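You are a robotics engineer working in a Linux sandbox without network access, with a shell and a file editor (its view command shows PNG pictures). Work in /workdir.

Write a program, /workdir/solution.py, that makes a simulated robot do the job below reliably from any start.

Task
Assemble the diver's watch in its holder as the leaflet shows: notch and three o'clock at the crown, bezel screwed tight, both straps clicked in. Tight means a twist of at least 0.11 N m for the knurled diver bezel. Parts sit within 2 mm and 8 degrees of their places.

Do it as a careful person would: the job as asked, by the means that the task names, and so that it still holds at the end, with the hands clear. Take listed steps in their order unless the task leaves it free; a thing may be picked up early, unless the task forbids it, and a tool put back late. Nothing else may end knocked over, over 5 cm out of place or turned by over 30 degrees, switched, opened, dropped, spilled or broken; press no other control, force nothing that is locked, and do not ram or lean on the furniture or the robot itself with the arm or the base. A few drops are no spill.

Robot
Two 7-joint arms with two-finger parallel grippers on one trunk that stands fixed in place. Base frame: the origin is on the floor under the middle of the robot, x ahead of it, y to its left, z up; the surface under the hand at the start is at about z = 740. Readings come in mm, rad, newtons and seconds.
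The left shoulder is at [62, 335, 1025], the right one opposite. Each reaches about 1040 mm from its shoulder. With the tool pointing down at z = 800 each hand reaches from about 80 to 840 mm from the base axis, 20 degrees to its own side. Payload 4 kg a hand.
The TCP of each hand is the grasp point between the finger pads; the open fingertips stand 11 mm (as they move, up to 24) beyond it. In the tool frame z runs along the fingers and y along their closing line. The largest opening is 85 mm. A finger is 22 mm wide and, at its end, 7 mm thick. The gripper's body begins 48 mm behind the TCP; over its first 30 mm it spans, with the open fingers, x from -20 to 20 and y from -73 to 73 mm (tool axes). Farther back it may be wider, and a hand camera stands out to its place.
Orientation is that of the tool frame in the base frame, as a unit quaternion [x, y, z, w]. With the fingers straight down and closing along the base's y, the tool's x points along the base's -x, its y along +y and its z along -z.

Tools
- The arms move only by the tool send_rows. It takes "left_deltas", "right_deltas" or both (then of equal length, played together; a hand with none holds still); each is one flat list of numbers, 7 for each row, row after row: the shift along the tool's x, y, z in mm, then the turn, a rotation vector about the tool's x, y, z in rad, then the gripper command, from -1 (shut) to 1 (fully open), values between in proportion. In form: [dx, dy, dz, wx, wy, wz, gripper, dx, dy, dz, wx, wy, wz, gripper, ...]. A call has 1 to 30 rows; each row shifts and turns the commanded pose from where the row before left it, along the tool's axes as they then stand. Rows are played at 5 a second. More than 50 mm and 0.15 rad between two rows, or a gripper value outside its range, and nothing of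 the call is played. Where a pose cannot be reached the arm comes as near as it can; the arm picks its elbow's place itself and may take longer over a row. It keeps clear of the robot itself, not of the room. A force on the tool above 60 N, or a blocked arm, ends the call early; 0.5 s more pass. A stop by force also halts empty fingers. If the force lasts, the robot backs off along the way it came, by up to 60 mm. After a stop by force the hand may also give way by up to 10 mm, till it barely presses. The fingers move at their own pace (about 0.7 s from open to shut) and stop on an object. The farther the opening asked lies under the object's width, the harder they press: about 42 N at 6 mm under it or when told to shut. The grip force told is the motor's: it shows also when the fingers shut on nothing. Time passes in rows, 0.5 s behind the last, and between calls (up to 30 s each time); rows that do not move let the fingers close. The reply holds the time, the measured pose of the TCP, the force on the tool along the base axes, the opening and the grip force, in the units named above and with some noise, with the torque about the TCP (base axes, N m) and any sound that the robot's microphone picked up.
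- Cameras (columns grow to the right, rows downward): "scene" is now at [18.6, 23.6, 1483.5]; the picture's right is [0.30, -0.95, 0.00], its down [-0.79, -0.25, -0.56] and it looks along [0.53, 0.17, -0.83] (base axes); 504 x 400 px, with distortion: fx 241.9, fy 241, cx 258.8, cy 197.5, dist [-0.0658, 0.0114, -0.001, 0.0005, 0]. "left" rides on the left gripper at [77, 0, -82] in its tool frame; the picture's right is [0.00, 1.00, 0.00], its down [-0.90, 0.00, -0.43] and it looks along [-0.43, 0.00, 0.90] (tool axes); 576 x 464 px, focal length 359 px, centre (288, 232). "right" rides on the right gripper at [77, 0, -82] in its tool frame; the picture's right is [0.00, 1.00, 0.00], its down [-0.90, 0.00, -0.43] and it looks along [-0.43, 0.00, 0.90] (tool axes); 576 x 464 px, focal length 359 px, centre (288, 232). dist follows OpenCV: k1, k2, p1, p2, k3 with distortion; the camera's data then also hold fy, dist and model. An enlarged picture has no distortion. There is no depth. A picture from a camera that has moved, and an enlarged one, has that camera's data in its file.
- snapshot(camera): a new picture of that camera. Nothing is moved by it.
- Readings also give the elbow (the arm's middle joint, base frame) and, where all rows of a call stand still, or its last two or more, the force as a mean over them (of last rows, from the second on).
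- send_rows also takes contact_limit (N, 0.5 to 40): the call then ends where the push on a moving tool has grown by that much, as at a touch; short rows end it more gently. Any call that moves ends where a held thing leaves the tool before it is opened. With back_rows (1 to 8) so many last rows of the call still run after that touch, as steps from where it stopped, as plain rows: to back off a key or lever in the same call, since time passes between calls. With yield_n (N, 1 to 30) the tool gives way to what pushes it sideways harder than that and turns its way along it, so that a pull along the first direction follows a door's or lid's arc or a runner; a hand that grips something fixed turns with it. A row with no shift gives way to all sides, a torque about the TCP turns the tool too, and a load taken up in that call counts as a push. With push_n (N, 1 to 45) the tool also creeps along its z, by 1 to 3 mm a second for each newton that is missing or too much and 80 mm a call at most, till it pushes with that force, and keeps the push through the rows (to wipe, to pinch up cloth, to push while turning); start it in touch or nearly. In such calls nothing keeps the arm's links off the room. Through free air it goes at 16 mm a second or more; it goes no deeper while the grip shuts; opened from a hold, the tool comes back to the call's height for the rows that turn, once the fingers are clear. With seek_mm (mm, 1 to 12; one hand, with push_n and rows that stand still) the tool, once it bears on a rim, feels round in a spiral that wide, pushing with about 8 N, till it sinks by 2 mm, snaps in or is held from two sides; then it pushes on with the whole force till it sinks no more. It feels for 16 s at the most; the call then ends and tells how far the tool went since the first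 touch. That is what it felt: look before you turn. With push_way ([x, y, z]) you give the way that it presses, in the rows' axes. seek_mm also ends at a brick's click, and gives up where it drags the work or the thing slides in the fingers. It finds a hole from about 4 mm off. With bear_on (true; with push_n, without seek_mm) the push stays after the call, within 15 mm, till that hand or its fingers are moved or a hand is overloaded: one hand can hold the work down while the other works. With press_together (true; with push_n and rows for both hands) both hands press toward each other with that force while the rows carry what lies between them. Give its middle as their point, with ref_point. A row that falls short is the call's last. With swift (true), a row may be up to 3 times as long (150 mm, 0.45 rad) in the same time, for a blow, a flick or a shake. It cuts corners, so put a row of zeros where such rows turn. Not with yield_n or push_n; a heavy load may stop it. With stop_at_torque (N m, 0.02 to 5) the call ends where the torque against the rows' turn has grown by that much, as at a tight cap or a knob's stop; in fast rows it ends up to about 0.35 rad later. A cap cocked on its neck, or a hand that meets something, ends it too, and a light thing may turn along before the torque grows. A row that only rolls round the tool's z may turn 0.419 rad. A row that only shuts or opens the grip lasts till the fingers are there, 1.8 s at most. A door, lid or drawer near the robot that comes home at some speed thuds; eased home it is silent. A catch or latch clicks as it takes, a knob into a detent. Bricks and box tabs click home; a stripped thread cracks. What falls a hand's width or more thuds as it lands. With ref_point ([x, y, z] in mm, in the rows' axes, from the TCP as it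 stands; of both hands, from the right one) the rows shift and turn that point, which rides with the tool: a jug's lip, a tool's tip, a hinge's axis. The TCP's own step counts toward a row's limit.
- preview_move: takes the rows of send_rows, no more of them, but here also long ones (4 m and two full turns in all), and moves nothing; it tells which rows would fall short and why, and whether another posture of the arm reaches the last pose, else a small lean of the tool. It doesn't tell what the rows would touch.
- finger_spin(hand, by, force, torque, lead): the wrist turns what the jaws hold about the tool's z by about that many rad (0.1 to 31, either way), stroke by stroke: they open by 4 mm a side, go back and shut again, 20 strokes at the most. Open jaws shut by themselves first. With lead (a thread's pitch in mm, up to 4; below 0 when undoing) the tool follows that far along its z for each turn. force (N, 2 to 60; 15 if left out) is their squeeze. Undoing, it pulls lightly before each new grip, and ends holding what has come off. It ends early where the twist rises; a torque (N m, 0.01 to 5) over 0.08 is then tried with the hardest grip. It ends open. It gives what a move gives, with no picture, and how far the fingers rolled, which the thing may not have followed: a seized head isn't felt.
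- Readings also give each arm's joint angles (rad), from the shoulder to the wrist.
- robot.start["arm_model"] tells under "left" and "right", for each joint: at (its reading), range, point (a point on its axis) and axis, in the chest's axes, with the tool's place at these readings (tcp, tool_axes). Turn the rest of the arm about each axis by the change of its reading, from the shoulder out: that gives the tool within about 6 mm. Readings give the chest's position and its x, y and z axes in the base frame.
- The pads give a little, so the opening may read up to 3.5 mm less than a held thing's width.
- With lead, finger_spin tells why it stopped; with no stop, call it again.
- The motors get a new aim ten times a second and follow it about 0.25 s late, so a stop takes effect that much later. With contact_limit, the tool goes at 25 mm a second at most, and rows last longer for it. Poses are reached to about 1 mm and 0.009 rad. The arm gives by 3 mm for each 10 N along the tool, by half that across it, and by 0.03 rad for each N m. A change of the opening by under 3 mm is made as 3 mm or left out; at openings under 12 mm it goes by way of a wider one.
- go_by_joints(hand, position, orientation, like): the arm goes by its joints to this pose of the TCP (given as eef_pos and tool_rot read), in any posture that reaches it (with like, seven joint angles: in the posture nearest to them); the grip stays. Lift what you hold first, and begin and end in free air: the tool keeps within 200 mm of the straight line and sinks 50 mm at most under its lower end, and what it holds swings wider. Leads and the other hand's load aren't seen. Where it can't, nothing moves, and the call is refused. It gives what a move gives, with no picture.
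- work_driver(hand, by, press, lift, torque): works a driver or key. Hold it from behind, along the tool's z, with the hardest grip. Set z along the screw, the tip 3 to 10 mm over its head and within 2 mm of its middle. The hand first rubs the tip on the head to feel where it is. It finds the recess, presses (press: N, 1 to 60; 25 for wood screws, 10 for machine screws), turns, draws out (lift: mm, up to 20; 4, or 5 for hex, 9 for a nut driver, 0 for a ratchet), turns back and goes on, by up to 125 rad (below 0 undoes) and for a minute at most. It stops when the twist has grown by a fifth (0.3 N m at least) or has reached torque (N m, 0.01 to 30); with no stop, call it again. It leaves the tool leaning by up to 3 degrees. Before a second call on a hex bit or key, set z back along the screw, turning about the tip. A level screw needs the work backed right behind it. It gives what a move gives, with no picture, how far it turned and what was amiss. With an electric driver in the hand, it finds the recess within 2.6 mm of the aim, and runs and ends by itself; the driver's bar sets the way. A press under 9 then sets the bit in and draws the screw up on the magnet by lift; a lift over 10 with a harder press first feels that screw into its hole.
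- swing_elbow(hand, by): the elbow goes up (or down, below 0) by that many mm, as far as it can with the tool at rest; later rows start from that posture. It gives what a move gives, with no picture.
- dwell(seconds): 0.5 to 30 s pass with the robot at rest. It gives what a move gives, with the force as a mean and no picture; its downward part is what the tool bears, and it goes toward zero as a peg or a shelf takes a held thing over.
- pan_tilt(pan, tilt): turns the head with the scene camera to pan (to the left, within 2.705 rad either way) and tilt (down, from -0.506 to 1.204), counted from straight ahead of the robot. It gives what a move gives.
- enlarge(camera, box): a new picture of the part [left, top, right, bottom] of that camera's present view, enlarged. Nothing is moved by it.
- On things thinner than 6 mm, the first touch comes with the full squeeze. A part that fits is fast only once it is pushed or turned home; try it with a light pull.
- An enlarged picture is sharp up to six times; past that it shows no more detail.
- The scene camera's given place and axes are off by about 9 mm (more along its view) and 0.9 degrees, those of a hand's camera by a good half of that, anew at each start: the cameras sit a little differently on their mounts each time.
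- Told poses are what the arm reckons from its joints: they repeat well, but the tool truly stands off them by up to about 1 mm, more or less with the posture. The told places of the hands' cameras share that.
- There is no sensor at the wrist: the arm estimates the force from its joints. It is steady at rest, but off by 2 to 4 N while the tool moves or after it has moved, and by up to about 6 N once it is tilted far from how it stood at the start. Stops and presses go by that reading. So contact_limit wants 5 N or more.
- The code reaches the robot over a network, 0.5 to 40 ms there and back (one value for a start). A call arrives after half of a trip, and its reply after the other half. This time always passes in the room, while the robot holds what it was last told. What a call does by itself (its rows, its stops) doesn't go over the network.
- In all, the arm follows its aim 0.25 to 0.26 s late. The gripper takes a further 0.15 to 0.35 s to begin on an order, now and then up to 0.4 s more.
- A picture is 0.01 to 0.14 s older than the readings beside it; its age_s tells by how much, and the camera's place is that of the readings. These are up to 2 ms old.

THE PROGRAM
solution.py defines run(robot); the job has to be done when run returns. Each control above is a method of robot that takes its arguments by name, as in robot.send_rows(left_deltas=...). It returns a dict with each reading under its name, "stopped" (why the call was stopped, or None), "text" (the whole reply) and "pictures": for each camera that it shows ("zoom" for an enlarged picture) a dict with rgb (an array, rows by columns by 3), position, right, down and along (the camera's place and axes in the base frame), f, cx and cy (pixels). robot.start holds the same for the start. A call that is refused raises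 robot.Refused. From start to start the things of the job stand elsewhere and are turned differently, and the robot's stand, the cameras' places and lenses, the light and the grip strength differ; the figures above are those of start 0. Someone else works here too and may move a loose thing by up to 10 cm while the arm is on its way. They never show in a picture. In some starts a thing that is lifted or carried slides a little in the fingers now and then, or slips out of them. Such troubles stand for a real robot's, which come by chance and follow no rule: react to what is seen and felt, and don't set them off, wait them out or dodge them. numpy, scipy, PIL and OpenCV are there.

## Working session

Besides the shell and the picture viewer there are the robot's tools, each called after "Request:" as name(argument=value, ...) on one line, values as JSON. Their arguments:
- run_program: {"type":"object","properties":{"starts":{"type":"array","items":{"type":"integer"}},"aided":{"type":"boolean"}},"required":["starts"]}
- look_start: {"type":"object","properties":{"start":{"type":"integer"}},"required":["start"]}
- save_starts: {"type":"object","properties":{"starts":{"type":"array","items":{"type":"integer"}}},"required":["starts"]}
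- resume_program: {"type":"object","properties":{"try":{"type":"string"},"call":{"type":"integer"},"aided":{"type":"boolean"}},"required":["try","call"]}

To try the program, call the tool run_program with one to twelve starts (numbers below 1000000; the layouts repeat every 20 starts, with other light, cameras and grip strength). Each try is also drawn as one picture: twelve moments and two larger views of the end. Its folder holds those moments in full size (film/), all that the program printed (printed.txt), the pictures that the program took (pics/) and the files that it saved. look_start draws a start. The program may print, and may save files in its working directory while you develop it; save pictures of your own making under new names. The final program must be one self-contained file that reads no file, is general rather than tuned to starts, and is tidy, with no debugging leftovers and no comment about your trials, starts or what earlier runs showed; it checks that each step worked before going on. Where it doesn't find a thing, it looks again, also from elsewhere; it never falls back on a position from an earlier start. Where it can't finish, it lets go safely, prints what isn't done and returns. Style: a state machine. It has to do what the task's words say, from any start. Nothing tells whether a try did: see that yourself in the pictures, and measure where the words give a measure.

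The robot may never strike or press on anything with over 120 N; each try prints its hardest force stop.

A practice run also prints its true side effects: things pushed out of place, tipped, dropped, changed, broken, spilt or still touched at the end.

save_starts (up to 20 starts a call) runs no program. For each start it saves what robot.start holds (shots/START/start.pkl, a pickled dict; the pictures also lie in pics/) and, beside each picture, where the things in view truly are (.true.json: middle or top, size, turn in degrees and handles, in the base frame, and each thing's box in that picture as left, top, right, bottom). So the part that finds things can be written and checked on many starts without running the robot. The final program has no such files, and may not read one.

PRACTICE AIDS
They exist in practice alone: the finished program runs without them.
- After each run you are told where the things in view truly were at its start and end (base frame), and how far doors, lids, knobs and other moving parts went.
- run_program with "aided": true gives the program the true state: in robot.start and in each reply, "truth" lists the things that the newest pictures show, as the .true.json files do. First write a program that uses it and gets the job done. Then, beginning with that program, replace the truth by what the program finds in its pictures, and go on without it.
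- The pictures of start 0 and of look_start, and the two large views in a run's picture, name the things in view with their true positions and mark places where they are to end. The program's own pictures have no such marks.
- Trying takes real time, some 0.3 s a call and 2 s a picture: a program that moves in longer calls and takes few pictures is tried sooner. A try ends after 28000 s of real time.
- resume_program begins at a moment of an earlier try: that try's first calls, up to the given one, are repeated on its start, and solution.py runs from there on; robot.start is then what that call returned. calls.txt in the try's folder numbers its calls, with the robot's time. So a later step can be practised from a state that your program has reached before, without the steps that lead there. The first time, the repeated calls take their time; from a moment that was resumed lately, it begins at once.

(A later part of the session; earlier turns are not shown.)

```bash
cd /workdir; sed -n 312,470p src/e_job.py
```

```text
    # ------------------------------------------------------------ getting ready

    def find_holder(self):
        self.helper.park()
        self.holder, self.arm.camera.mount = None, self.arm.told_mount
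        self.outlook = OUTLOOKS[self.troubles % len(OUTLOOKS)]
        self.overview = self.arm.look_down_from(self.outlook)
        self.arm.camera.gain[:] = 105 / np.mean([view.raw for view in self.overview])
        places = survey(self.overview, [HOLDER], [*self.outlook[:2], TABLE_Z + HOLDER_HEIGHT], [])[HOLDER]
        if not places:
            raise Trouble("the holder is not in sight")
        self.holder = places[0]
        return State.CALIBRATE

    def calibrate(self):
        """Learn how the camera sits on the hand from views of the holder, and the height by touching it."""
        arm, first, sightings = self.arm, self.holder, []
        for side, aside in ((0, (0, 0, 70)), (0, (-60, 45, 45)), (90, (0, 0, 45)), (90, (-50, -45, 110)),
                            (-90, (0, 0, 110)), (-90, (-60, 45, 45)), (-90, (0, 0, 35))):
            self.travel(self.holder.p + turn(z=side) @ aside, side)
            view = arm.look(self.holder([0, 0, -10]), 125)
            attitudes = [turn(z=self.holder.yaw + swing) for swing in (-3, 0, 3)]
            guesses = []
            for z in (-8, 0, 8) if len(sightings) < 3 else (0,):
                found = zip(search(view, HOLDER, self.holder([0, 0, HOLDER.top + z]), 25, attitudes), attitudes)
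                (top, _), attitude = max(found, key=lambda result: result[0][1])
                guesses.append(Pose(top - UP * HOLDER.top, attitude))
            seen, met = max((fit([view], HOLDER, guess, (2, 2, 5, 1, 1, 2)) for guess in guesses),
                            key=lambda result: result[1])
            if met > HOLDER.sure:
                sightings.append((view, view.eye, seen))
                self.holder, miss = calibrate(arm.camera, arm.told_mount, first, sightings)
            if not sightings:
                raise Trouble("that is not the holder")
        if len(sightings) < 6 or miss > 0.5:
            raise Trouble("the views of the holder do not agree")
        self.holder = self.holder.level()
        higher = self.touch(self.holder.p + UP * 15, self.holder.yaw, 30) - self.holder.p[2]
        self.holder = self.holder.shifted(UP * higher)
        arm.camera.mount = arm.camera.mount.shifted(-UP * higher)
        balance(sightings[-1][0], self.holder)
        self.calibrated, self.troubles = True, 0
        return State.SURVEY

    def survey(self):
        """Note where the first wide views show the parts, and from that where their boards lie."""
        self.places = survey(self.overview, SURVEY_ORDER, [*self.outlook[:2], self.holder.p[2]], [(HOLDER, self.holder)])
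        poses = [board_under(self.places, board, self.holder.p[2] + STAND) for board in BOARDS]
        self.boards = [(board, pose) for board, pose in zip(BOARDS, poses) if pose]
        for board, pose in self.boards:
            for thing, (at, _) in board.items():
                self.places[thing].sort(key=lambda place: math.dist(place.p, pose((*at, 0))) > 20)
        self.homes = {thing: places[:1] for thing, places in self.places.items()}
        return State.FIND

    def touch(self, above, side, depth):
        """The height of what the shut fingers meet under a point."""
        arm = self.arm
        self.travel(above, side)
        arm.open_to(0)
        arm.move(arm.over(above, side, 0), step=8)
        if arm.feel(-UP, depth, 5) < 5:
            raise Trouble("the fingers met nothing")
        return arm.tips[2]

    # ------------------------------------------------------------ one part

    def find(self):
        step, self.placed = self.step, False
        for outlook in [None, *OUTLOOKS]:
            if outlook:
                self.look_again(outlook)
            while self.places[step.thing]:
                self.part = self.inspect(self.places[step.thing].pop(0))
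                if self.part:
                    self.places[step.thing].insert(0, self.part)
                    near = math.dist(self.part.p[:2], self.seat.p[:2]) < 5
                    self.placed = near and (self.tries[State.CENTRE] < 4 if step.inside else not self.tries[State.CHECK])
                    return State.CHECK if self.placed else State.PICK
        print(f"The {step.thing.name} is nowhere to be seen.")
        return State.GIVE_UP

    def grips(self, part, relief):
        """The ways to take the part that leave room for the fingers, each with its cost."""
        arm, step, azimuth = self.arm, self.step, self.arm.azimuth(part.p)
        for waist in step.waists:
            if waist.upturned != part.upturned:
                continue
            along, across, _ = (part.R @ turn(z=waist.side)).T
            side = math.degrees(math.atan2(across[1], across[0])) - 90
            if waist.pitch:
                side = azimuth + 90 + wrap(side - azimuth - 90, 180)
                awkward = abs(side - azimuth - 75) / 5 if 45 < side - azimuth < 110 else math.inf
            else:
                awkward = max(0, abs(wrap(side - azimuth)) - 130)
            slope = abs(across[2]) + abs(along[2]) * waist.spread / waist.width
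            tips = part(waist.at) + turn(z=side) @ [waist.ahead, 0, -step.depth - slope * waist.width / 2]
            width = waist.width * math.hypot(*across[:2])
            tool = arm.over(tips, side, width, waist.pitch)
            ends = tool(finger_ends(width, 9))
            higher = max(0.0, (relief.under(ends) - ends[:, 2]).max())
            if step.depth - higher < (CORNER_BITE if waist.pitch else BITE) or slope > (0.2 if width > 30 else 0.7):
                continue
            proper = waist.proper and slope < 0.08 and part.tilt < (20 if step.thing is CROWN else 6)
            tried = sum(math.dist(tool.p, other.p) < 8 and abs(wrap(tool.yaw - other.yaw, 180)) < 25
                        for other in self.grips_tried)
            cost = waist.cost + awkward + 100 * slope + 4 * higher + 60 * (not proper) + 100 * tried
            yield cost, Grip(waist, tool.shifted(UP * higher), width, higher > 0, proper)

    def pick(self):
        arm, step, part = self.arm, self.step, self.part
        cost, grip = min(self.grips(part, self.relief()), key=lambda option: option[0], default=(math.inf, None))
        if cost == math.inf:
            raise Trouble("there is no room for the fingers")
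        self.grip, waist = grip, grip.waist
        self.grips_tried.append(grip.tool)
        self.travel_over(grip.tool)
        arm.open_to(grip.width + 9)
        arm.move(grip.tool.shifted(UP * 5), step=5, contact_limit=8)
        arm.land(grip.tool.shifted(UP * 0.6 * grip.grounded))
        if grip.grounded:
            arm.shift(-UP * SMALL_STEP)
        arm.open_to(grip.width - step.squeeze)
        if not arm.holds or arm.width > grip.width + 2.5:
            raise Trouble("the fingers did not get hold of it")
        self.grips_tried, arm.heard = [], ""
        if step.thing.round and not step.thing.key and grip.proper:
            part = part.facing(grip.tool.yaw + (self.seat.yaw - arm.azimuth(self.seat.p) - 75 if waist.pitch else 0))
        self.held = arm.tool.inverse() * part
        if part.upturned or not grip.proper:
            return State.TURN_OVER if grip.proper else State.SET_ASIDE
        square = turn(x=-math.degrees(math.asin(self.held.R[1, 2]))) @ self.held.R
        self.held = Pose(self.held(waist.at) * [1, 0, 1] - square @ waist.at, square)
        return step.put

    def free_spot(self, hand, tool, part):
        """The shift that takes a part, held by a tool, to the nearest place where it lies flat and can be taken again."""
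        step, relief, flat = self.step, self.relief(), part.level()
        (half_x, half_y), (x, y, _) = np.add(step.thing.covers, 5), step.waists[0].at
        needed = np.r_[flat(faces([box(-half_x, half_x, -half_y, half_y, 0, 0), Tube(0, step.width / 2 + 20, 0, 0, (x, y))], 2)),
                       tool(finger_ends(hand.width, 12))] - part.p
        x, y = grid(self.holder.p[0] - 110, self.holder.p[0] + 130, self.holder.p[1] - 260, self.holder.p[1] + 220, 6)
        heights = relief.under(np.c_[x, y][:, None] + needed[:, :2])
        spots = np.c_[x, y, heights.max(1)]
        costs = np.linalg.norm(spots - part.p, axis=1) + [20 * (self.arm.lean(spot) + hand.lean(spot)) for spot in spots]
        lowest = outline(step.thing.solids, part, UP, 3)[0][:, 2].min()
        costs += 1000 * np.ptp(heights, axis=1) + 300 * (spots[:, 2] == TABLE_Z)
        return spots[costs.argmin()] - [*part.p[:2], lowest]

    def lay_down(self, hand, tool, part):
        """Take a part, held as by that tool, to a free place, lower it until it bears, and let go."""
        shift = self.free_spot(hand, tool, part)
        goal = tool.shifted(shift + UP * 7)
        hand.rise(self.holder.p[2] + CLEAR + 5 - hand.tips[2])
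        hand.cross_to(goal.shifted(UP * 45))
        hand.move(goal, step=5, contact_limit=8)
        hand.feel(-UP, 25, 2.5)
        hand.relax()
```

```bash
cd /workdir; cat src/c_vision.py
```

```text
# ---------------------------------------------------------------- vision

SIGHT_STEPS = np.r_[0.25, 0.6, 1, 1.5, 2, 3, 4, 5, 6.5, 8:20:2, 20:72:4]
SURVEY_SPAN = 370


def ramp(values, low, high):
    return np.clip((values - low) / (high - low), 0, 1)


def structure(image, blur):
    """The squared colour gradient at each pixel: xx, xy and yy."""
    image = cv2.GaussianBlur(image, (0, 0), blur)
    gx, gy = (cv2.Sobel(image, cv2.CV_32F, dx, 1 - dx, scale=0.125) for dx in (1, 0))
    return np.dstack([(gx * gx).sum(2), (gx * gy).sum(2), (gy * gy).sum(2)])


class Camera:
    """Where the camera sits on the hand, and the gain that brings its colours to a standard light."""

    def __init__(self, mount):
        self.mount = mount
        self.gain = np.ones(3, np.float32)


class View:
    """A picture, with the pose and the opening of the hand that took it."""

    def __init__(self, camera, picture, tool, width):
        self.camera, self.tool, self.width = camera, tool, width
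        self.raw, self.f = picture["rgb"], picture["f"]
        self.centre = np.array([picture["cx"], picture["cy"]]) - 0.5

    @property
    def rgb(self):
        return self.raw * self.camera.gain

    @cached_property
    def structure(self):
        return structure(self.rgb, 1.1)

    @property
    def eye(self):
        return self.tool * self.camera.mount

    def project(self, points, eye=None):
        q = (eye or self.eye).local(points)
        return self.centre + self.f * q[..., :2] / q[..., 2:]

    def shows(self, points, blockers):
        """Which points are in the picture, hidden by neither the fingers nor a (thing, pose)."""
        pixels = self.project(points)
        shown = ((pixels > 2) & (pixels < np.array(self.raw.shape[1::-1]) - 3)).all(1)
        return shown & in_sight(points, self.eye.p, [(fingers(self.width), self.tool)]
                                + [(thing.solids, pose) for thing, pose in blockers if not thing.clear])

    def edges(self, thing, pose, gap, others=()):
        points, tangents = outline(thing.solids + thing.key, pose, self.eye.p, gap)
        shown = self.shows(points, [(thing, pose), *others])
        shown &= in_sight(points, self.eye.p, [(thing.solids, pose)]) if thing.clear else True
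        return points[shown], tangents[shown]


def outline(solids, pose, eye, gap):
    points, tangents = zip(*(solid.edges(pose.local(eye), gap) for solid in solids))
    return pose(np.vstack(points)), np.vstack(tangents) @ pose.R.T


def in_sight(points, eye, bodies):
    rays = points[:, None] + unit(eye - points)[:, None] * SIGHT_STEPS[:, None]
    free = np.ones(len(points), bool)
    for solids, pose in bodies:
        local = pose.local(rays)
        for solid in solids:
            free &= ~solid.contains(local).any(1)
    return free


class Plan:
    """Views from one place, redrawn on a level plane as maps of edges and colours."""

    def __init__(self, views, middle, span, pixel):
        self.eye, self.middle, self.pixel = views[0].eye.p, np.array(middle, float), pixel
        self.size = int(2 * span / pixel)
        corner = self.middle - np.array([1, 1, 0]) * (self.size - 1) * pixel / 2
        image = np.zeros((self.size, self.size, 3), np.float32)
        seen = np.zeros((self.size, self.size), np.uint8)
        square = np.float32([[0, 0], [1, 0], [1, 1], [0, 1]]) * 20 + self.size / 2
        for view in views:
            pixels = view.project(corner + np.c_[square * pixel, np.zeros(4)])
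            warp = cv2.getPerspectiveTransform(np.float32(pixels), square)
            shrink = np.linalg.norm(pixels[1] - pixels[0]) / 20
            smooth = cv2.GaussianBlur(view.rgb, (0, 0), 0.4 * shrink)
            inside = cv2.warpPerspective(np.ones(smooth.shape[:2], np.uint8), warp, seen.shape, flags=cv2.INTER_NEAREST)
            drawn = cv2.warpPerspective(smooth, warp, seen.shape, borderMode=cv2.BORDER_REPLICATE)
            image[inside > 0] = drawn[inside > 0]
            seen |= inside
        seen = cv2.erode(seen, np.ones((5, 5), np.uint8))
        xx, xy, yy = cv2.split(structure(image, 0.7))
        image = cv2.GaussianBlur(image, (0, 0), 0.7)
        self.image, self.seen = image, seen > 0
        r, g, b = cv2.split(image)
        brightest, dimmest = image.max(2), image.min(2)
        self.maps = {
            "edge": np.dstack([xx - yy, 2 * xy]) * (seen / (xx + yy + 30))[..., None],
            "blue": ramp((b - np.maximum(r, g)) / (b + 10), 0.1, 0.28),
            "orange": ramp((r - g) / (r + 10), 0.28, 0.4),
            "pale": ramp(dimmest / (brightest + 1), 0.55, 0.75) * ramp(dimmest, 70, 120)}

    def match(self, thing, attitudes, cell, view=None):
        """For each attitude, a thing's score at each cell. With a view, it is drawn as that view sees it."""
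        cells = round(self.size * self.pixel / cell)
        cell = self.size * self.pixel / cells
        maps = {name: cv2.GaussianBlur(cv2.resize(self.maps[name], (cells, cells), interpolation=cv2.INTER_AREA), (0, 0), 0.6)
                for name in ["edge"] + [tint[0] for tint in thing.tints]}
        tints = [(colour, [faces(solids, max(0.8, cell * 0.7)) for solids in areas]) for colour, *areas in thing.tints]

        def spots(points):
            return (on_level(self.eye, points, self.middle[2]) if view else points)[:, :2] - self.middle[:2]

        def correlate(name, points, weights):
            xy = spots(points) / cell
            half = int(np.abs(xy).max()) + 2
            kernel = splat(xy + half, weights, 2 * half + 1)
            padded = cv2.copyMakeBorder(maps[name], half, half, half, half, cv2.BORDER_CONSTANT)
            return cv2.matchTemplate(padded, kernel, cv2.TM_CCORR)

        for attitude in attitudes:
            pose = Pose(self.middle, attitude) * Pose(-UP * thing.top)
            if view:
                points, tangents = view.edges(thing, pose, cell)
            else:
                points, tangents = outline(thing.solids, pose, self.middle + UP * 1e4, cell)
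                upper = points[:, 2] > self.middle[2] - 6
                points, tangents = points[upper], tangents[upper]
            if len(points) < 10:
                yield np.zeros((cells, cells))
                continue
            along = spots(points + tangents) - spots(points)
            angle = 2 * np.arctan2(along[:, 1], along[:, 0])
            score = np.maximum(correlate("edge", points, -np.c_[np.cos(angle), np.sin(angle)] / len(points)), 0)
            for colour, areas in tints:
                areas = [pose(area)[view.shows(pose(area), [])] if view else pose(area) for area in areas]
                weights = np.concatenate([np.full(len(area), sign / (len(area) + 1)) for area, sign in zip(areas, (1, -1))])
                score *= ramp(correlate(colour, np.vstack(areas), weights[:, None]), -0.1, 1) if len(areas[0]) else 0.5
            yield score

    def cells(self, scores):
        """The places of a map's cells."""
        along = ((np.arange(len(scores)) + 0.5) / len(scores) - 0.5) * self.size * self.pixel
        return self.middle + np.dstack([*np.meshgrid(along, along), np.zeros_like(scores)])


def splat(xy, weights, size):
    """Spread weights at fractional positions over a square image."""
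    image = np.zeros((size, size, weights.shape[1]), np.float32)
    low = np.floor(xy).astype(int)
    for step in ((0, 0), (0, 1), (1, 0), (1, 1)):
        share = (1 - np.abs(xy - low - step)).prod(1, keepdims=True)
        np.add.at(image, (low[:, 1] + step[1], low[:, 0] + step[0]), weights * share)
    return image


ACROSS = np.arange(-3.0, 3.01, 0.08)


def edge_profiles(view, pose, points, tangents):
    """Edges found across each model edge: how sure, at what offset, and how the offset goes with the pose."""
    pixels = view.project(points)
    normals = unit((view.project(points + 0.1 * tangents) - pixels)[:, ::-1] * [1, -1])
    scale = view.f / view.eye.local(points)[:, 2]
    spots = np.float32(pixels[:, None] + (normals * scale[:, None])[:, None] * ACROSS[:, None])
    xx, xy, yy = cv2.split(cv2.remap(view.structure, spots, None, cv2.INTER_LINEAR))
    nx, ny = normals[:, :1], normals[:, 1:]
    energy = np.maximum(xx * nx * nx + 2 * xy * nx * ny + yy * ny * ny, 0)
    strength = gaussian_filter1d(np.sqrt(energy), 0.8, axis=1)
    before, after = np.roll(strength, 1, 1), np.roll(strength, -1, 1)
    peaks = (strength > before) & (strength >= after)
    peaks[:, [0, -1]] = False
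    sure = peaks * (energy / (xx + yy + 1e-3)) ** 4 * energy / (energy + 16)
    offsets = ACROSS + 0.04 * peaks * (after - before) / np.maximum(2 * strength - before - after, 1e-6)
    local = pose.local(points)
    slopes = np.stack([((view.project(pose.changed(step)(local)) - pixels) * normals).sum(1) / scale / 0.01
                       for step in np.eye(6) * 0.01], axis=1)
    return sure, offsets, slopes


def fit(views, thing, pose, doubt, others=(), about=None):
    """Lay a thing's edges on those in the views. Returns its pose and the share of edges that were met.

    doubt says how far the given pose may be shifted and turned, in its own frame or in that of about.
    """
    doubt, start, moved, met = np.array(doubt, float), about or pose, np.zeros(6), 0.0
    frame, within = start, start.inverse() * pose
    for tries, stray in ((3000, 0.8), (300, 0.25), (1, 0.1)):
        found = [(view, *view.edges(thing, frame * within, 0.7, others)) for view in views]
        found = [edge_profiles(view, frame, points, tangents) for view, points, tangents in found if len(points)]
        if sum(len(sure) for sure, _, _ in found) < 12:
            return pose, 0.0
        sure, offsets, slopes = (np.vstack(each) for each in zip(*found))
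        slopes = slopes * doubt
        spread = np.linalg.cholesky(np.linalg.inv(np.eye(6) + slopes.T @ slopes / len(slopes) / stray ** 2))
        guesses = np.random.default_rng(0).normal(size=(tries, 6)) @ spread.T
        guesses[0] = 0
        soft = np.minimum(gaussian_filter1d(sure, 4, axis=1, mode="constant") * 10, 1)
        index = np.clip(np.rint((guesses @ slopes.T - ACROSS[0]) / 0.08).astype(int), 0, len(ACROSS) - 1)
        order = np.argsort(-soft[np.arange(len(sure)), index].sum(1))
        results = [settle(sure, offsets, slopes, guess, moved) for guess in [guesses[0], *guesses[order[:min(tries - 1, 10)]]]]
        met, step = max(results, key=lambda result: result[0] - 0.002 * ((result[1] + moved) ** 2).sum())
        moved = moved + step
        frame = start.changed(moved * doubt)
    return frame * within, met


def settle(sure, offsets, slopes, step, moved):
    """Draw a guess towards the nearest edges, looking ever more narrowly."""
    for width in (0.4, 0.3, 0.3, 0.2, 0.2, 0.15, 0.15, 0.15):
        pull = sure * np.exp(-0.5 * ((offsets - (slopes @ step)[:, None]) / width) ** 2)
        total = pull.sum(1) + 1e-9
        weight = np.minimum(total, 1) / (3 * width) ** 2
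        aim = (pull * offsets).sum(1) / total
        step = np.linalg.solve(slopes.T * weight @ slopes + np.eye(6), slopes.T @ (weight * aim) - moved)
    return pull.max(1).mean(), step


def fit_level(views, thing, pose, others):
    """Fit a thing that lies flat at a known height."""
    pose, met = fit(views, thing, pose.level(), thing.doubt(1, 1e-3, 1e-3, 2.5), others)
    return pose.level(), met


def find_near(views, thing, seat, way, others):
    """Fit a thing at its seat, unless it fits clearly better on its way there."""
    pose, met = fit(views, thing, seat, thing.doubt(0.6, 0.4, 1, 3), others)
    off, off_met = max((fit(views, thing, seat * Pose(np.multiply(way, by)), thing.doubt(1.5, 2, 6, 4), others)
                        for by in (1, 5, 9)), key=lambda result: result[1])
    return (off, off_met) if off_met > 1.25 * met else (pose, met)


def search(view, thing, top, span, attitudes):
    """For each attitude, where the middle of a thing's top matches best within span mm of a point, and the score."""
    plan = Plan([view], top, span + thing.reach + 8, 0.3)
    for scores in plan.match(thing, attitudes, max(0.45, thing.reach / 70), view):
        cells = plan.cells(scores)
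        scores[np.linalg.norm(cells - top, axis=2) > span] = 0
        yield cells.reshape(-1, 3)[scores.argmax()], scores.max()


def on_level(eye, points, z):
    """Where the lines of sight to points meet a height."""
    return eye + (points - eye) * (z - eye[2]) / (points[..., 2:] - eye[2])


def balance(view, holder):
    """Set the camera's gain so that the holder's pale rails show as a light grey."""
    points = holder(faces(RAILS, 2))
    columns, rows = np.rint(view.project(points[view.shows(points, [])])).astype(int).T
    view.camera.gain = np.float32(190 / np.median(view.raw[rows, columns], axis=0))


def crossing(eyes, points):
    """Where the lines of sight from eyes to points meet, and by how much they miss."""
    across = [np.eye(3) - np.outer(d, d) for d in unit(np.array(points) - eyes)]
    point = np.linalg.solve(sum(across), sum(a @ eye for a, eye in zip(across, eyes)))
    return point, sum(np.linalg.norm(a @ (point - eye)) for a, eye in zip(across, eyes))


def locate(views, thing, guess, span, heights, leans, others):
    """Search the views at each height and lean, then fit the thing where the best lines of sight meet."""
    yaws = guess.yaw + (np.zeros(1) if thing.round or thing.key else np.arange(-15, 16, 3))
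    body = replace(thing, solids=[s for s in thing.solids if isinstance(s, Tube)], key=[], round=True) if thing.key else thing
    attitudes = [turn(z=yaw) @ turn(*lean) for yaw in yaws for lean in leans]
    eyes, starts, fits = [view.eye.p for view in views], [], []
    for z in heights:
        searches = [search(view, body, [*guess.p[:2], z + thing.top], span, attitudes) for view in views]
        for attitude, *found in zip(attitudes, *searches):
            tops, scores = zip(*found)
            top, miss = crossing(eyes, tops)
            if min(scores) > 0.3 * thing.plain and miss < 3 and abs(top[2] - thing.top - z) < 8:
                starts.append((-sum(scores), len(starts), Pose(top, attitude) * Pose(-UP * thing.top)))
    doubt = body.doubt(1, 1.5, 3 if len(leans) == 1 else 6, 3)
    for _, _, pose in sorted(starts)[:min(len(leans), 4)]:
        fits.append(fit(views, body, pose, doubt, others))
    pose, met = max(fits, key=lambda result: result[1], default=(guess, 0.0))
    if thing.key and met:
        return fit(views, thing, turned_to_key(views, thing, pose), thing.doubt(0.5, 0.5, 2, 3), others)
    return pose, met


def turned_to_key(views, thing, pose):
    """A round thing's pose, turned so that its key lies on the one in the views."""
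    yaws, scores = np.arange(-180, 180, 1.0), 0
    turns = Rotation.from_euler("z", yaws[:, None], degrees=True).as_matrix()
    for mark in thing.key + thing.blank:
        weight = 1 if mark in thing.key else -0.5
        points, tangents = (np.einsum("yij,nj->yni", turns, vectors).reshape(-1, 3) for vectors in mark.edges(UP, 0.6))
        for view in views:
            sure, offsets, _ = edge_profiles(view, pose, pose(points), tangents @ pose.R.T)
            scores += weight * (sure * np.exp(-0.5 * (offsets / 0.25) ** 2)).max(1).reshape(len(yaws), -1).sum(1)
    return pose.changed([0, 0, 0, 0, 0, yaws[np.argmax(scores)]])


def hole_is_ahead(view, case):
    """Seen from its +x side, a case shows the crown's hole either in its near outer wall or its far inner one."""
    along, z = np.meshgrid(np.arange(-8, 8.01, 0.1), np.arange(3.3, 5.6, 0.1))
    marked = []
    for radius, half in ((23.4, 2.6), (-19.45, 1.6)):
        wall = np.dstack([radius * np.cos(along / radius), radius * np.sin(along / radius), z])
        patch = cv2.remap(view.rgb, np.float32(view.project(case(wall))), None, cv2.INTER_LINEAR)
        rough = np.abs(gaussian_filter1d(patch, 2.5, axis=1, order=2)).mean((0, 2)) + 0.03
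        marked.append(rough[np.abs(along[0]) < half].mean() / rough[np.abs(along[0]) > half + 1].mean())
    return marked[0] > marked[1]


def changes(before, after, middle, expected):
    """A map of where wide views from one outlook differ, bar where that is expected: at each (thing, pose)."""
    for old, new in zip(before, after):       # each picture has its own exposure
        new.raw = new.raw * np.float32(np.median((old.raw + 1.0) / (new.raw + 1.0), axis=(0, 1)))
    old, new = (Plan(views, middle, SURVEY_SPAN, 0.8) for views in (before, after))
    was, now, near = np.log(old.image + 15), np.log(new.image + 15), np.ones((3, 3))
    changed = ramp(np.maximum(now - cv2.dilate(was, near), cv2.erode(was, near) - now).max(2), 0.06, 0.2)
    corner, counts = new.cells(changed)[0, 0], np.uint8(old.seen & new.seen)
    for thing, pose in expected:
        spots = on_level(new.eye, outline(thing.solids, pose, new.eye, 2)[0], middle[2]) - corner
        cv2.fillConvexPoly(counts, cv2.convexHull(np.int32(spots[:, :2] / new.pixel + 0.5)), 0)
    return changed * cv2.erode(counts, np.ones((11, 11)))


def survey(views, things, middle, taken, changed=None):
    """Likely places of each thing in wide views, best first. taken lists (thing, pose) that are known."""
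    plan, taken, places = Plan(views, middle, SURVEY_SPAN, 0.45), list(taken), {}
    for thing in things:
        count = 1 if thing.round else 48 if thing.reach < 20 else 90
        scores, yaws, all_yaws = np.float32(-1), 0, np.arange(count) * 360 / count
        for yaw, score in zip(all_yaws, plan.match(thing, [turn(z=yaw) for yaw in all_yaws], max(0.8, thing.reach / 28))):
            scores, yaws = np.maximum(scores, score), np.where(score > scores, yaw, yaws)
        cells = plan.cells(scores)
        for other, pose in taken:
            local = np.abs(pose.level().local(cells))
            (x, y), rounded = other.covers, other.round
            scores[np.hypot(local[..., 0], local[..., 1]) < x if rounded else (local[..., 0] < x) & (local[..., 1] < y)] = 0
        if changed is not None:               # a thing that has fallen may not look like itself
            fresh = cv2.resize(changed, scores.shape, interpolation=cv2.INTER_AREA)
            fresh = cv2.GaussianBlur(fresh, (0, 0), 0.35 * thing.reach * len(scores) / SURVEY_SPAN)
            scores += 1.5 * thing.plain * fresh / max(fresh.max(), 0.04)
        places[thing] = []
        while len(places[thing]) < 3 and scores.max() > 0.5 * thing.plain:
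            best = np.unravel_index(scores.argmax(), scores.shape)
            pose = Pose(cells[best] - UP * thing.top, turn(z=yaws[best]))
            if not places[thing] and scores.max() > thing.plain:
                taken.append((thing, pose))
            places[thing].append(pose)
            scores[np.linalg.norm(cells - cells[best], axis=2) < 1.4 * thing.reach] = 0
    return places


def board_under(places, board, z):
    """The pose of a board that brings the most stands under their parts, or None."""
    pairs = [(complex(*at), complex(*pose.p[:2])) for thing, (at, _) in board.items() for pose in places[thing][:1]]
    best, most = None, 1
    for (a, p), (b, q) in itertools.combinations(pairs, 2):
        spin = np.exp(1j * np.angle((q - p) / (b - a)))
        origin = (p + q - spin * (a + b)) / 2
        agree = sum(math.exp(-abs(origin + spin * at - seen) / 8) for at, seen in pairs)
        if agree > most:
            best, most = Pose([origin.real, origin.imag, z], turn(z=np.angle(spin, deg=True))), agree
    return best


def calibrate(camera, told, holder, sightings):
    """The camera's mount and the holder's pose that explain best where the holder showed in each view.

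    Level views cannot tell the holder's height from the camera's, so the holder keeps its height.
    """
    marks = np.array([(*at, 5) for at in PINS] + [(*at, -16) for at in SCREWS])
    doubt = np.array([6, 6, 6, 0.6, 0.6, 0.6, 30, 30, 0, 0, 0, 10])

    def misses(x):
        mount, points = told.changed((x * doubt)[:6]), holder.changed((x * doubt)[6:])(marks)
        return np.concatenate([(view.project(points, view.tool * mount) - view.project(seen(marks), eye)).ravel()
                               * eye.local(points)[:, 2].repeat(2) / view.f / 0.15
                               for view, eye, seen in sightings] + [x])

    best = least_squares(misses, np.zeros(12), bounds=(-4, 4), loss="soft_l1")
    camera.mount = told.changed((best.x * doubt)[:6])
    return holder.changed((best.x * doubt)[6:]), 0.15 * np.abs(best.fun[:-12]).mean()
```

```bash
cd /workdir; cat src/d_arm.py
```

```text
# ---------------------------------------------------------------- the arm

DOWN = np.diag([1.0, -1.0, -1.0])      # fingers down, the camera on the side of +x
UPRIGHT_REACH = 705.0                  # farther from the shoulder than this, the hand has to lean
WRIST_TO_TIPS = 330.0
SMALL_STEP = 2.3                       # the shortest step that the arm follows well


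class Trouble(Exception):
    """Something did not go as planned."""


class Arm:
    """An arm with its gripper and camera. Keeps track of the pose that it has commanded."""

    def __init__(self, robot, hand):
        self.robot, self.hand, self.reading, self.heard = robot, hand, robot.start, ""
        self.aim = self.tool
        self.set_out = self.aim.p             # where the last move began
        self.opening = min(self.width, 85.0)
        chest = Pose(robot.start["chest position"], np.array(robot.start["chest axes"]).T)
        self.shoulder = chest(robot.start["arm_model"][hand]["point"][1])
        picture = robot.start["pictures"][hand]
        self.told_mount = self.tool.inverse() * self.camera_of(picture)
        self.camera = Camera(self.told_mount)
        self.frame = np.array(picture["rgb"].shape[1::-1])
        self.focus, self.centre = picture["f"], np.array([picture["cx"], picture["cy"]])

    def read(self, name):
        return self.reading.get(f"{self.hand}_{name}")

    @staticmethod
    def camera_of(picture):
        axes = np.c_[picture["right"], picture["down"], picture["along"]]
        return Pose(picture["position"], Rotation.from_matrix(axes).as_matrix())

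    @property
    def tool(self):
        return Pose(self.read("eef_pos"), Rotation.from_quat(self.read("tool_rot")).as_matrix())

    @property
    def width(self):
        return self.read("width")

    @property
    def tips(self):
        return self.tool([0, 0, tip_length(self.width)])

    @property
    def force(self):
        return np.array(self.read("mean force") or self.read("wrist_force"))

    @property
    def twist(self):
        return self.read("moment")[2]

    @property
    def holds(self):
        return self.read("grip_force") > 2.5 and self.width > 3

    def call(self, control, **arguments):
        reply = getattr(self.robot, control)(**arguments)
        self.heard += "".join(line for line in reply["text"].splitlines() if line.startswith("heard"))
        if "left_eef_pos" in reply:
            self.reading = reply
        return reply

    def bearing(self, pose):
        """To which side of the hand the camera stands, within the range that the wrist can turn through."""
        middle = 5 if self.hand == "left" else 50
        return wrap(pose.yaw - middle) + middle

    def azimuth(self, point):
        return math.degrees(math.atan2(point[1] - self.shoulder[1], point[0] - self.shoulder[0]))

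    def lean(self, point):
        """How far the fingers have to tip outwards to reach a point."""
        beyond = math.dist(point[:2], self.shoulder[:2]) - UPRIGHT_REACH
        return math.degrees(math.asin(np.clip(beyond / WRIST_TO_TIPS, 0, 0.5)))

    def over(self, tips, side, width, pitch=0):
        """The tool's pose with the fingertips at a point and the camera to that side.

        With a pitch the fingers point that much towards the side, and their low corners are at the point.
        """
        azimuth = self.azimuth(tips)
        if pitch:
            return Pose(tips, turn(z=side) @ turn(y=-pitch) @ DOWN) * Pose((11, 0, -tip_length(width)))
        axes = turn(z=azimuth) @ turn(y=-self.lean(tips)) @ turn(z=side - azimuth) @ DOWN
        return Pose(tips, axes) * Pose((0, 0, -tip_length(width)))

    def way_to(self, goal, step, turn_step):
        """Evenly spaced poses from the commanded one to a goal, turning the way that the wrist can."""
        start, sides = self.aim, (self.bearing(self.aim), self.bearing(goal))
        first, last = turn(z=-sides[0]) @ start.R, turn(z=-sides[1]) @ goal.R
        nod = Rotation.from_matrix(last @ first.T).as_rotvec(degrees=True)
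        count = math.ceil(max(np.linalg.norm(goal.p - start.p) / step,
                              (abs(sides[1] - sides[0]) + np.linalg.norm(nod)) / turn_step, 0.5))
        return [Pose(start.p + share * (goal.p - start.p),
                     turn(z=sides[0] + share * (sides[1] - sides[0])) @ turn(*(share * nod)) @ first)
                for share in np.arange(1, count + 1) / count]

    def rows_to(self, goal, step, turn_step):
        for pose in self.way_to(goal, step, turn_step):
            change, self.aim = self.aim.inverse() * pose, pose
            yield [*change.p, *Rotation.from_matrix(change.R).as_rotvec()]

    def move(self, *goals, step=25.0, turn_step=8.0, rest=1, may_stop=False, **options):
        """Go through the goals, then stand still for some rows. Tells whether the move was stopped."""
        self.set_out = self.aim.p
        rows = [row for goal in goals for row in self.rows_to(goal, step, turn_step)] + [[0] * 6] * rest
        fell_short = False
        for first in range(0, len(rows), 30):
            numbers = [float(v) for row in rows[first:first + 30] for v in (*row, self.opening / 42.5 - 1)]
            reply = self.call("send_rows", **{f"{self.hand}_deltas": numbers}, **options)
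            if reply["stopped"]:
                self.aim = self.tool
                if may_stop:
                    return True
                raise Trouble(reply["stopped"])
            fell_short |= "out of reach" in reply["text"]
        if fell_short:
            miss, self.aim = self.aim.inverse() * self.tool, self.tool
            if np.linalg.norm(miss.p) > 4 or Rotation.from_matrix(miss.R).magnitude() > 0.05:
                raise Trouble("the place is out of reach")
        return False

    def cross_to(self, goal):
        """Move in legs, and raise the elbow whenever a turn of the hand has swung it out towards the wall."""
        for leg in self.way_to(goal, 1000, 65):
            self.move(leg)
            elbow = Pose(self.shoulder, turn(z=self.azimuth(leg.p))).local(self.read("elbow"))
            if elbow[1] > 25 and self.read("elbow")[1] > self.shoulder[1] > 0:
                self.call("swing_elbow", hand=self.hand, by=40)

    def swing_to(self, goal):
        """Go by the joints, into the posture that has the elbow up and so away from any wall."""
        azimuth = math.radians(self.azimuth(goal.p))
        posture = [-azimuth, 0.4, 0, 1.8, 0, 1, azimuth - math.radians(self.bearing(goal))]
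        stopped = self.call("go_by_joints", hand=self.hand, position=goal.p.tolist(), like=posture,
                            orientation=Rotation.from_matrix(goal.R).as_quat().tolist())["stopped"]
        self.aim = self.tool
        if stopped:
            raise Trouble(stopped)
        self.move(rest=2)

    def waiting_by(self, point):
        """A pose with the fingers down, out of the other hand's way, from which to turn and point at that place."""
        return self.over([point[0] - 80, self.shoulder[1], point[2] + 60], 0, 0)

    def stand_up(self, point):
        """If the fingers point sideways at that place, draw them back and turn them down."""
        if self.tool.tilt > 45:
            self.move(self.tool * Pose((0, 0, -60)), step=10, may_stop=True)
            self.cross_to(self.waiting_by(point))

    def shift(self, by, **options):
        return self.move(self.aim.shifted(by), **options)

    def relax(self):
        """Stop pushing: command the pose that the hand has."""
        self.move(Pose(self.tool.p, self.aim.R), step=4, may_stop=True)

    def rise(self, by):
        """Straight up, gently when it is not far."""
        if by > 1:
            self.shift(UP * by, step=6 if by < 40 else 12, rest=0)

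    def open_to(self, width):
        if abs(width - self.opening) > 0.1:
            self.opening = float(np.clip(width, 0, 85))
            if self.move(rest=3, may_stop=True):
                self.move(rest=3, may_stop=True)

    def land(self, goal, within=0.3, askew=2.0, back=UP):
        """Come to a pose exactly: each approach scatters a little, so repeat it until one is good."""
        tips = [0, 0, tip_length(self.width)]
        short = 0
        for attempt in range(12):
            self.move(goal.shifted(3 * back), goal, step=6)
            miss, turned = self.tool(tips) - goal(tips), wrap(self.tool.yaw - goal.yaw)
            if max(math.hypot(*miss[:2]) / within, abs(turned) / askew) < 1 + attempt / 12 and abs(miss[2]) < 0.4:
                return
            short = short + 1 if miss @ back > 1 else 0
            if miss @ back > 2.5 or short > 2:
                break
            share = max(0.3, 0.8 / (attempt + 1))
            self.aim = Pose(self.aim.p + share * miss, turn(z=share * turned) @ self.aim.R)
        if np.linalg.norm(miss) > 1:
            raise Trouble("something is in the way of the hand")

    def feel(self, way, depth, limit):
        """Step along a way until the push has grown to the limit. Returns the push."""
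        self.move(rest=2)
        idle, push, count = self.force, 0.0, math.ceil(depth / SMALL_STEP)
        for _ in range(count):
            self.shift(way * SMALL_STEP, rest=2)
            push = (idle - self.force) @ way
            if push > limit:
                break
        return push

    def picture(self, corner, share):
        """An enlarged picture of a share of the camera's view, from that corner on."""
        corner = np.clip(corner, 0, (1 - share) * self.frame)
        bounds = [round(v) for v in (*corner, *(corner + share * self.frame))]
        picture = self.call("enlarge", camera=self.hand, box=bounds)["pictures"]["zoom"]
        axes = self.camera_of(picture).R @ self.told_mount.R.T
        return View(self.camera, picture, Pose(self.tool.p, axes), self.width)

    def look(self, point, size):
        """An enlarged picture that shows at least size mm round a point."""
        seen = (self.tool * self.camera.mount).local(point)
        share = np.clip(self.focus * size / seen[2] / self.frame[1], 1 / 6, 1)
        return self.picture(self.centre + self.focus * seen[:2] / seen[2] - share * self.frame / 2, share)

    def look_down_from(self, eye):
        """Enlarged pictures that together show all there is under a place, bar the strip behind the fingers."""
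        self.rise(TABLE_Z + 150 - self.tips[2])
        self.open_to(85)
        self.swing_to(Pose(eye, turn(z=-90) @ DOWN) * self.told_mount.inverse())
        views = [self.picture(self.frame * [across, down], 0.38) for down in (0, 0.36) for across in (0, 0.31, 0.62)]
        self.swing_to(self.over([*eye[:2], TABLE_Z + 180], 0, 85))
        return views

    def park(self):
        """Up and out of the other hand's way, to its own side."""
        self.rise(TABLE_Z + 260 - self.tips[2])
        self.cross_to(Pose([self.aim.p[0], 1.15 * self.shoulder[1], self.aim.p[2]], self.aim.R))
```

```bash
cd /workdir; cat src/a_geometry.py src/b_things.py
```

```text
"""Assemble the diver's watch in its holder, with the left arm and its hand camera.

Lengths are in mm and angles in degrees. A part's own frame has its origin under
the part, x towards the crown, y towards twelve o'clock and z up.
"""
import itertools
import math
from collections import Counter
from dataclasses import dataclass, field, replace
from enum import Enum, auto
from functools import cached_property

import cv2
import numpy as np
from scipy.ndimage import gaussian_filter1d
from scipy.optimize import least_squares
from scipy.spatial.distance import cdist
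from scipy.spatial.transform import Rotation

UP = np.array([0.0, 0.0, 1.0])
TABLE_Z = 740.0


# ---------------------------------------------------------------- geometry

def turn(x=0.0, y=0.0, z=0.0):
    return Rotation.from_rotvec([x, y, z], degrees=True).as_matrix()


def wrap(angle, period=360.0):
    return (angle + period / 2) % period - period / 2


def unit(vectors):
    return vectors / (np.linalg.norm(vectors, axis=-1, keepdims=True) + 1e-12)


class Pose:
    """A position p and axes R. Calling it carries points out of its frame."""

    def __init__(self, p=(0, 0, 0), R=np.eye(3)):
        self.p = np.array(p, float)
        self.R = R

    def __call__(self, points):
        return np.asarray(points, float) @ self.R.T + self.p

    def __mul__(self, other):
        return Pose(self(other.p), self.R @ other.R)

    def inverse(self):
        return Pose(-self.p @ self.R, self.R.T)

    def local(self, points):
        return (np.asarray(points, float) - self.p) @ self.R

    def changed(self, by):
        """Shifted along and turned about its own axes by six numbers."""
        return self * Pose(by[:3], turn(*by[3:]))

    def shifted(self, by):
        return Pose(self.p + by, self.R)

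    def facing(self, yaw):
        return self.changed([0, 0, 0, 0, 0, yaw - self.yaw])

    def level(self):
        return Pose(self.p, turn(z=self.yaw))

    @property
    def yaw(self):
        return math.degrees(math.atan2(self.R[1, 0], self.R[0, 0]))

    @property
    def tilt(self):
        return math.degrees(math.acos(min(1.0, abs(self.R[2, 2]))))

    @property
    def upturned(self):
        return self.R[2, 2] < 0


class Tube:
    """A ring or disc that stands along z, or lies along x."""

    def __init__(self, inner, outer, low, high, at=(0, 0), lying=False):
        self.inner, self.outer, self.low, self.high = inner, outer, low, high
        self.frame = Pose((0, *at), turn(y=90)) if lying else Pose((*at, 0))
        self.lying = lying

    def contains(self, points):
        q = self.frame.local(points)
        r = np.hypot(q[..., 0], q[..., 1])
        return ((r < self.outer - 0.03) & (r > self.inner + 0.03 if self.inner else True)
                & (q[..., 2] > self.low + 0.03) & (q[..., 2] < self.high - 0.03))

    def edges(self, eye, gap):
        points, tangents = [], []
        for r in {self.inner, self.outer} - {0}:
            a = np.linspace(0, 2 * np.pi, max(12, round(2 * np.pi * r / gap)), endpoint=False)
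            for z in {self.low, self.high}:
                points.append(np.c_[r * np.cos(a), r * np.sin(a), np.full_like(a, z)])
                tangents.append(np.c_[-np.sin(a), np.cos(a), 0 * a])
        e = self.frame.local(eye)
        if math.hypot(*e[:2]) > 2 * self.outer:
            z = np.arange(self.low + gap / 2, self.high, gap)
            for side in (-1, 1):
                a = math.atan2(e[1], e[0]) + side * math.acos(self.outer / math.hypot(*e[:2]))
                points.append(np.outer(z, UP) + [self.outer * math.cos(a), self.outer * math.sin(a), 0])
                tangents.append(np.tile(UP, (len(z), 1)))
        return self.frame(np.vstack(points)), np.vstack(tangents) @ self.frame.R.T

    def face(self, gap):
        """Points spread over the top."""
        x, y = grid(-self.outer, self.outer, -self.outer, self.outer, gap)
        r = np.hypot(x, y)
        return self.frame(np.c_[x, y, np.full_like(x, self.high)][(r >= self.inner) & (r <= self.outer)])


class Prism:
    """An upright solid on a convex outline that runs anticlockwise."""

    def __init__(self, outline, low, high):
        self.corners, self.low, self.high = np.array(outline, float), low, high
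        self.sides = np.roll(self.corners, -1, axis=0) - self.corners
        self.outward = unit(self.sides[:, ::-1] * [1, -1])

    def outside_by(self, points):
        x, y = np.ascontiguousarray(points[..., 0]), np.ascontiguousarray(points[..., 1])
        return np.max([(x - cx) * nx + (y - cy) * ny for (cx, cy), (nx, ny) in zip(self.corners, self.outward)], axis=0)

    def contains(self, points):
        z = points[..., 2]
        return (self.outside_by(points) < -0.03) & (z > self.low + 0.03) & (z < self.high - 0.03)

    def edges(self, eye, gap):
        points, tangents = [], []
        for corner, side in zip(self.corners, self.sides):
            n = round(np.linalg.norm(side) / gap)
            for z in {self.low, self.high}:
                points.append(np.r_[corner, z] + np.outer((np.arange(n) + 0.5) / max(n, 1), np.r_[side, 0]))
                tangents.append(np.tile(unit(np.r_[side, 0]), (n, 1)))
        return np.vstack(points), np.vstack(tangents)

    def face(self, gap):
        (x0, y0), (x1, y1) = self.corners.min(0), self.corners.max(0)
        x, y = grid(x0, x1, y0, y1, gap)
        points = np.c_[x, y, np.full_like(x, self.high)]
        return points[self.outside_by(points) <= 0]


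def grid(x0, x1, y0, y1, gap):
    def middles(a, b):
        n = max(1, round((b - a) / gap))
        return a + (np.arange(n) + 0.5) * (b - a) / n
    return [g.ravel() for g in np.meshgrid(middles(x0, x1), middles(y0, y1))]


def box(x0, x1, y0, y1, low, high):
    return Prism([(x0, y0), (x1, y0), (x1, y1), (x0, y1)], low, high)


def line(start, end, z):
    return Prism([start, end], z, z)


def band(y0, half0, y1, half1, low, high):
    """A piece of strap from y0 to y1, with its half widths there."""
    return Prism([(-half0, y0), (half0, y0), (half1, y1), (-half1, y1)], low, high)


def stripe(bearing, r0, r1, width, z):
    """A flat radial mark, its bearing counted clockwise from twelve o'clock."""
    corners = box(-width / 2, width / 2, r0, r1, z, z).corners
    return Prism(corners @ turn(z=-bearing)[:2, :2].T, z, z)


def corners(x, y):
    return [(x, y), (-x, y), (-x, -y), (x, -y)]


def faces(solids, gap):
    return np.vstack([solid.face(gap) for solid in solids])


class Relief:
    """How high the bodies, each (solids, pose), stand over every square millimetre round a point."""

    SPAN = 400

    def __init__(self, middle, bodies):
        self.corner = middle[:2] - self.SPAN
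        self.heights = np.full((2 * self.SPAN, 2 * self.SPAN), TABLE_Z)
        for solids, pose in bodies:
            points = pose(faces(solids, 0.6))
            np.maximum.at(self.heights, self.cells(points), points[:, 2])

    def cells(self, points):
        cells = np.clip(points[..., :2] - self.corner, 0, 2 * self.SPAN - 1).astype(int)
        return cells[..., 0], cells[..., 1]

    def under(self, points):
        return self.heights[self.cells(points)]


# ---------------------------------------------------------------- the things

@dataclass(eq=False)
class Thing:
    name: str
    solids: list
    top: float                                   # height of the face seen from above
    covers: tuple                                # half its extent along x and y
    plain: float                                 # score above which a match is taken seriously
    tints: list                                  # (colour, where it is, where it is not)
    key: list = field(default_factory=list)      # edges that tell how a round body is turned
    blank: list = field(default_factory=list)    # edges that are missing at its key
    leans: list = field(default_factory=list)    # how it may be rolled and pitched where it has fallen
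    sure: float = 0.25                           # share of its edges that a true fit meets at the least
    round: bool = False
    clear: bool = False

    @property
    def reach(self):
        return max(self.covers)

    @property
    def height(self):
        return max(solid.high for solid in self.solids)

    def doubt(self, across, up, tilt, yaw):
        """Doubts for a fit. A turn that leaves the thing looking the same is not fitted."""
        lying = all(getattr(solid, "lying", False) for solid in self.solids)
        return across, across, up, 0.01 if lying else tilt, tilt, 0.01 if self.round and not self.key else yaw


def flat_ring(inner, outer, z):
    return [Tube(inner, outer, z, z)]


def tipped(tilt, ways):
    return [(tilt * math.cos(way), tilt * math.sin(way)) for way in np.arange(ways) * 2 * np.pi / ways]


ROUND_LEANS = tipped(12, 6) + tipped(24, 12) + tipped(36, 12)
STRAP_LEANS = [(0, -28), (0, 28), *itertools.product((-8, 8), (-20, 0, 20))]

RAILS = [box(-5.9, 5.9, 36, 97, -24, 1.6), box(-5.9, 5.9, -122, -36, -24, 1.6)]
PINS = corners(19.4, 18.95)
SCREWS = corners(29.5, 29.5)
HOLDER = Thing(
    "holder",
    [box(-22.25, 22.25, -22.25, 22.25, -18.2, -0.2), box(-35.75, 35.75, -35.75, 35.75, -24, -17.8), *RAILS,
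     *[Tube(0, radius, low, high, at) for at in PINS for radius, low, high in ((3, 0, 4.8), (1.5, 6.2, 6.2))],
     *[Tube(0, radius, z, z, at) for at in SCREWS for radius, z in ((3.65, -16.5), (2.65, -15.7))]],
    top=2, covers=(38, 60), plain=0.14, sure=0.25,
    tints=[("pale", [RAILS[0]], [box(13, 19, 42, 97, 2, 2), box(-19, -13, 42, 97, 2, 2), box(-15, 15, 103, 122, 2, 2)]),
           ("pale", [RAILS[1]], [box(13, 19, -122, -42, 2, 2), box(-19, -13, -122, -42, 2, 2)])])

CASE = Thing(
    "case",
    [Tube(19.45, 20.6, 1.8, 10.55), Tube(20.15, 21.2, 6.7, 11.3), Tube(19.8, 23.4, 1.7, 6.7), Tube(0, 19.9, 0, 1.8),
     *[box(x - 1.27, x + 1.27, y - 6.1, y + 6.1, 1.3, 6.4) for x, y in corners(13.84, 23.1)],
     box(-12.7, 12.7, 20, 28.8, 1, 1.85), box(-12.7, 12.7, -28.8, -20, 1, 1.85)],
    top=8, covers=(26, 32), plain=0.28, leans=ROUND_LEANS,
    tints=[("pale", flat_ring(0, 22, 8), [box(27, 32, -20, 20, 8, 8), box(-32, -27, -20, 20, 8, 8)])],
    key=[line((x + side, y - 4), (x + side, y + 4), 6.4) for x, y in corners(13.84, 25) for side in (-1.27, 1.27)])

RING = Thing(
    "casing ring", [Tube(15.1, 19, 0, 5.25)],
    top=5.25, covers=(21, 21), plain=0.35, leans=ROUND_LEANS, round=True,
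    tints=[("pale", flat_ring(15.6, 18.5, 5.25), flat_ring(0, 10, 5.25) + flat_ring(22, 25, 5.25))],
    key=[line((14.8, y), (18.7, y), 5.25) for y in (-3.35, 3.35)],
    blank=[line((x, -2.5), (x, 2.5), 5.25) for x in (15, 18.9)])

MOVEMENT = Thing(
    "movement", [Tube(0, 19, 4.7, 5.5), Tube(0, 14.5, 0, 4.7)],
    top=5.5, covers=(21, 21), plain=0.22, leans=ROUND_LEANS, round=True,
    tints=[("blue", flat_ring(0, 18.5, 5.5), flat_ring(20.5, 23, 5.5))],
    key=[Prism([(0, 13.7), (1.75, 16.85), (-1.75, 16.85)], 5.5, 5.5),
         *[stripe(30 * hour, 14.55, 16.85, 0.62, 5.5) for hour in range(1, 12)]],
    blank=[stripe(0, 15.2, 16.6, 0.62, 5.5)])

CROWN = Thing(
    "crown", [Tube(0, radius, x0, x1, (0, 4.4), lying=True)
              for radius, x0, x1 in ((4.25, 4.6, 9.7), (3.35, 9.2, 10.9), (0.65, -10.4, 5))],
    top=5, covers=(12, 6), plain=0.1, leans=[(0, -13), (0, 15), (0, 30)], sure=0.22,
    tints=[("pale", [box(5, 10.3, -3.5, 3.5, 6, 6)],
            [box(13, 16, -7, 7, 5, 5), box(3, 13, 6.5, 9, 5, 5), box(3, 13, -9, -6.5, 5, 5)]),
           ("pale", [box(-10, 4, -0.3, 0.3, 5, 5)],
            [box(-10, 2.5, 2, 4, 5, 5), box(-10, 2.5, -4, -2, 5, 5), box(-17, -13, -2, 2, 5, 5)])])

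DIAL_RING = Thing(
    "dial ring", [Tube(17.1, 18.95, 0, 2)],
    top=2, covers=(21, 21), plain=0.25, leans=ROUND_LEANS, round=True,
    tints=[("orange", flat_ring(17.3, 18.8, 2), flat_ring(12, 15, 2) + flat_ring(21, 24, 2))])

CRYSTAL = Thing(
    "crystal", [Tube(0, 19.1, 0.25, 2.65), Tube(0, 18.45, 3.3, 3.3)],
    top=3.3, covers=(21, 21), plain=0.45, leans=ROUND_LEANS, round=True, clear=True, tints=[])

BEZEL = Thing(
    "bezel", [Tube(17.85, 22.75, 6.2, 7.3), Tube(21.5, 23.45, 0, 5.7), Tube(21, 22.6, 5.2, 6.7)],
    top=7.3, covers=(25, 25), plain=0.3, leans=ROUND_LEANS, round=True,
    tints=[("blue", flat_ring(18.3, 22.3, 7.3), flat_ring(0, 16, 7.3) + flat_ring(25, 28, 7.3))])

CLOSED_CASE = replace(CASE, solids=CASE.solids + [Tube(t.inner, t.outer, t.low + 6.9, t.high + 6.9) for t in BEZEL.solids])

SHORT_STRAP = Thing(
    "short strap", [band(-44, 12.05, 29.5, 10, 0, 3.4), box(-11, 11, 9.9, 16.9, 0, 4.3)],
    top=3.4, covers=(14, 47), plain=0.3, leans=STRAP_LEANS,
    tints=[("blue", [band(-43, 11, 29, 9.3, 3.4, 3.4)],
            [box(14, 18, -44, 30, 3.4, 3.4), box(-18, -14, -44, 30, 3.4, 3.4),
             box(-12, 12, -60, -46, 3.4, 3.4), box(-12, 12, 32, 46, 3.4, 3.4)])])

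LONG_STRAP = Thing(
    "long strap", [Prism([(-4, -56.75), (4, -56.75), (10, -44.75), (12, 56.75), (-12, 56.75), (-10, -44.75)], 0, 3.4)],
    top=3.4, covers=(14, 59), plain=0.33, leans=STRAP_LEANS,
    tints=[("blue", [band(-44, 9.3, 56, 11, 3.4, 3.4), band(-56, 3.5, -44, 9.3, 3.4, 3.4)],
            [box(14, 18, -57, 57, 3.4, 3.4), box(-18, -14, -57, 57, 3.4, 3.4),
             box(-12, 12, -66, -59, 3.4, 3.4), box(-12, 12, 59, 66, 3.4, 3.4)])])


# The two boards that the parts come on: where on its board each part lies, and the stand under it.
BOARD = [box(-75, 75, -135, 135, -19, -10)]
BOARDS = [
    {CASE: ((36, 88), [Tube(0, 17, -10, 0)]),
     RING: ((-38, 50), [Tube(0, 18, -10, 0), Tube(0, 14.5, 0, 2)]),
     MOVEMENT: ((36, -5), [Tube(0, 11, -10, 0)]),
     DIAL_RING: ((-38, -60), [stripe(bearing, -18.2, 18.2, 5, 1) for bearing in (-45, 45)]),
     CRYSTAL: ((36, -95), [Tube(0, 14, -10, 0)])},
    {CROWN: ((-42, 95), [box(-6, -2, -4, 4, -10, 6), box(4, 10, -3, 3, -10, 0)]),
     BEZEL: ((36, 95), [Tube(0, 22, -10, 0), Tube(0, 17, 0, 2)]),
     SHORT_STRAP: ((-36, -42.5), [box(-7, 7, y - 3, y + 3, -10, 0) for y in (-37, 0)]),
     LONG_STRAP: ((36, -45), [box(-7, 7, y - 3, y + 3, -10, 0) for y in (-38, 38)])}]


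def tip_length(width):
    """How far the fingertips stand beyond the TCP at an opening."""
    return 57.15 * math.sqrt(1 - (width / 114.3 - 0.096) ** 2) - 33.1


def finger_ends(width, room=0.0):
    """Points in the last bit of both fingers, in the tool frame, and on their way to opening by more room."""
    x, y = grid(-12, 12, width / 2, (width + room) / 2 + 8, 1.5)
    return np.vstack([np.c_[x, side * y, np.full_like(x, tip_length(width) - back)] for side in (-1, 1) for back in (0, 6, 12, 20)])


def fingers(width):
    """Both fingers in the tool frame, a little oversize: they hide what is behind them."""
    inner, tip = width / 2 - 0.3, tip_length(width) + 1.2
    return [solid for side in (-1, 1) for solid in (
        box(-11.6, 11.6, *sorted((side * inner, side * (inner + 8.5))), -80, tip),
        box(-15, 15, *sorted((side * (inner + 5), side * (inner + 35))), -80, tip - 30))]
```

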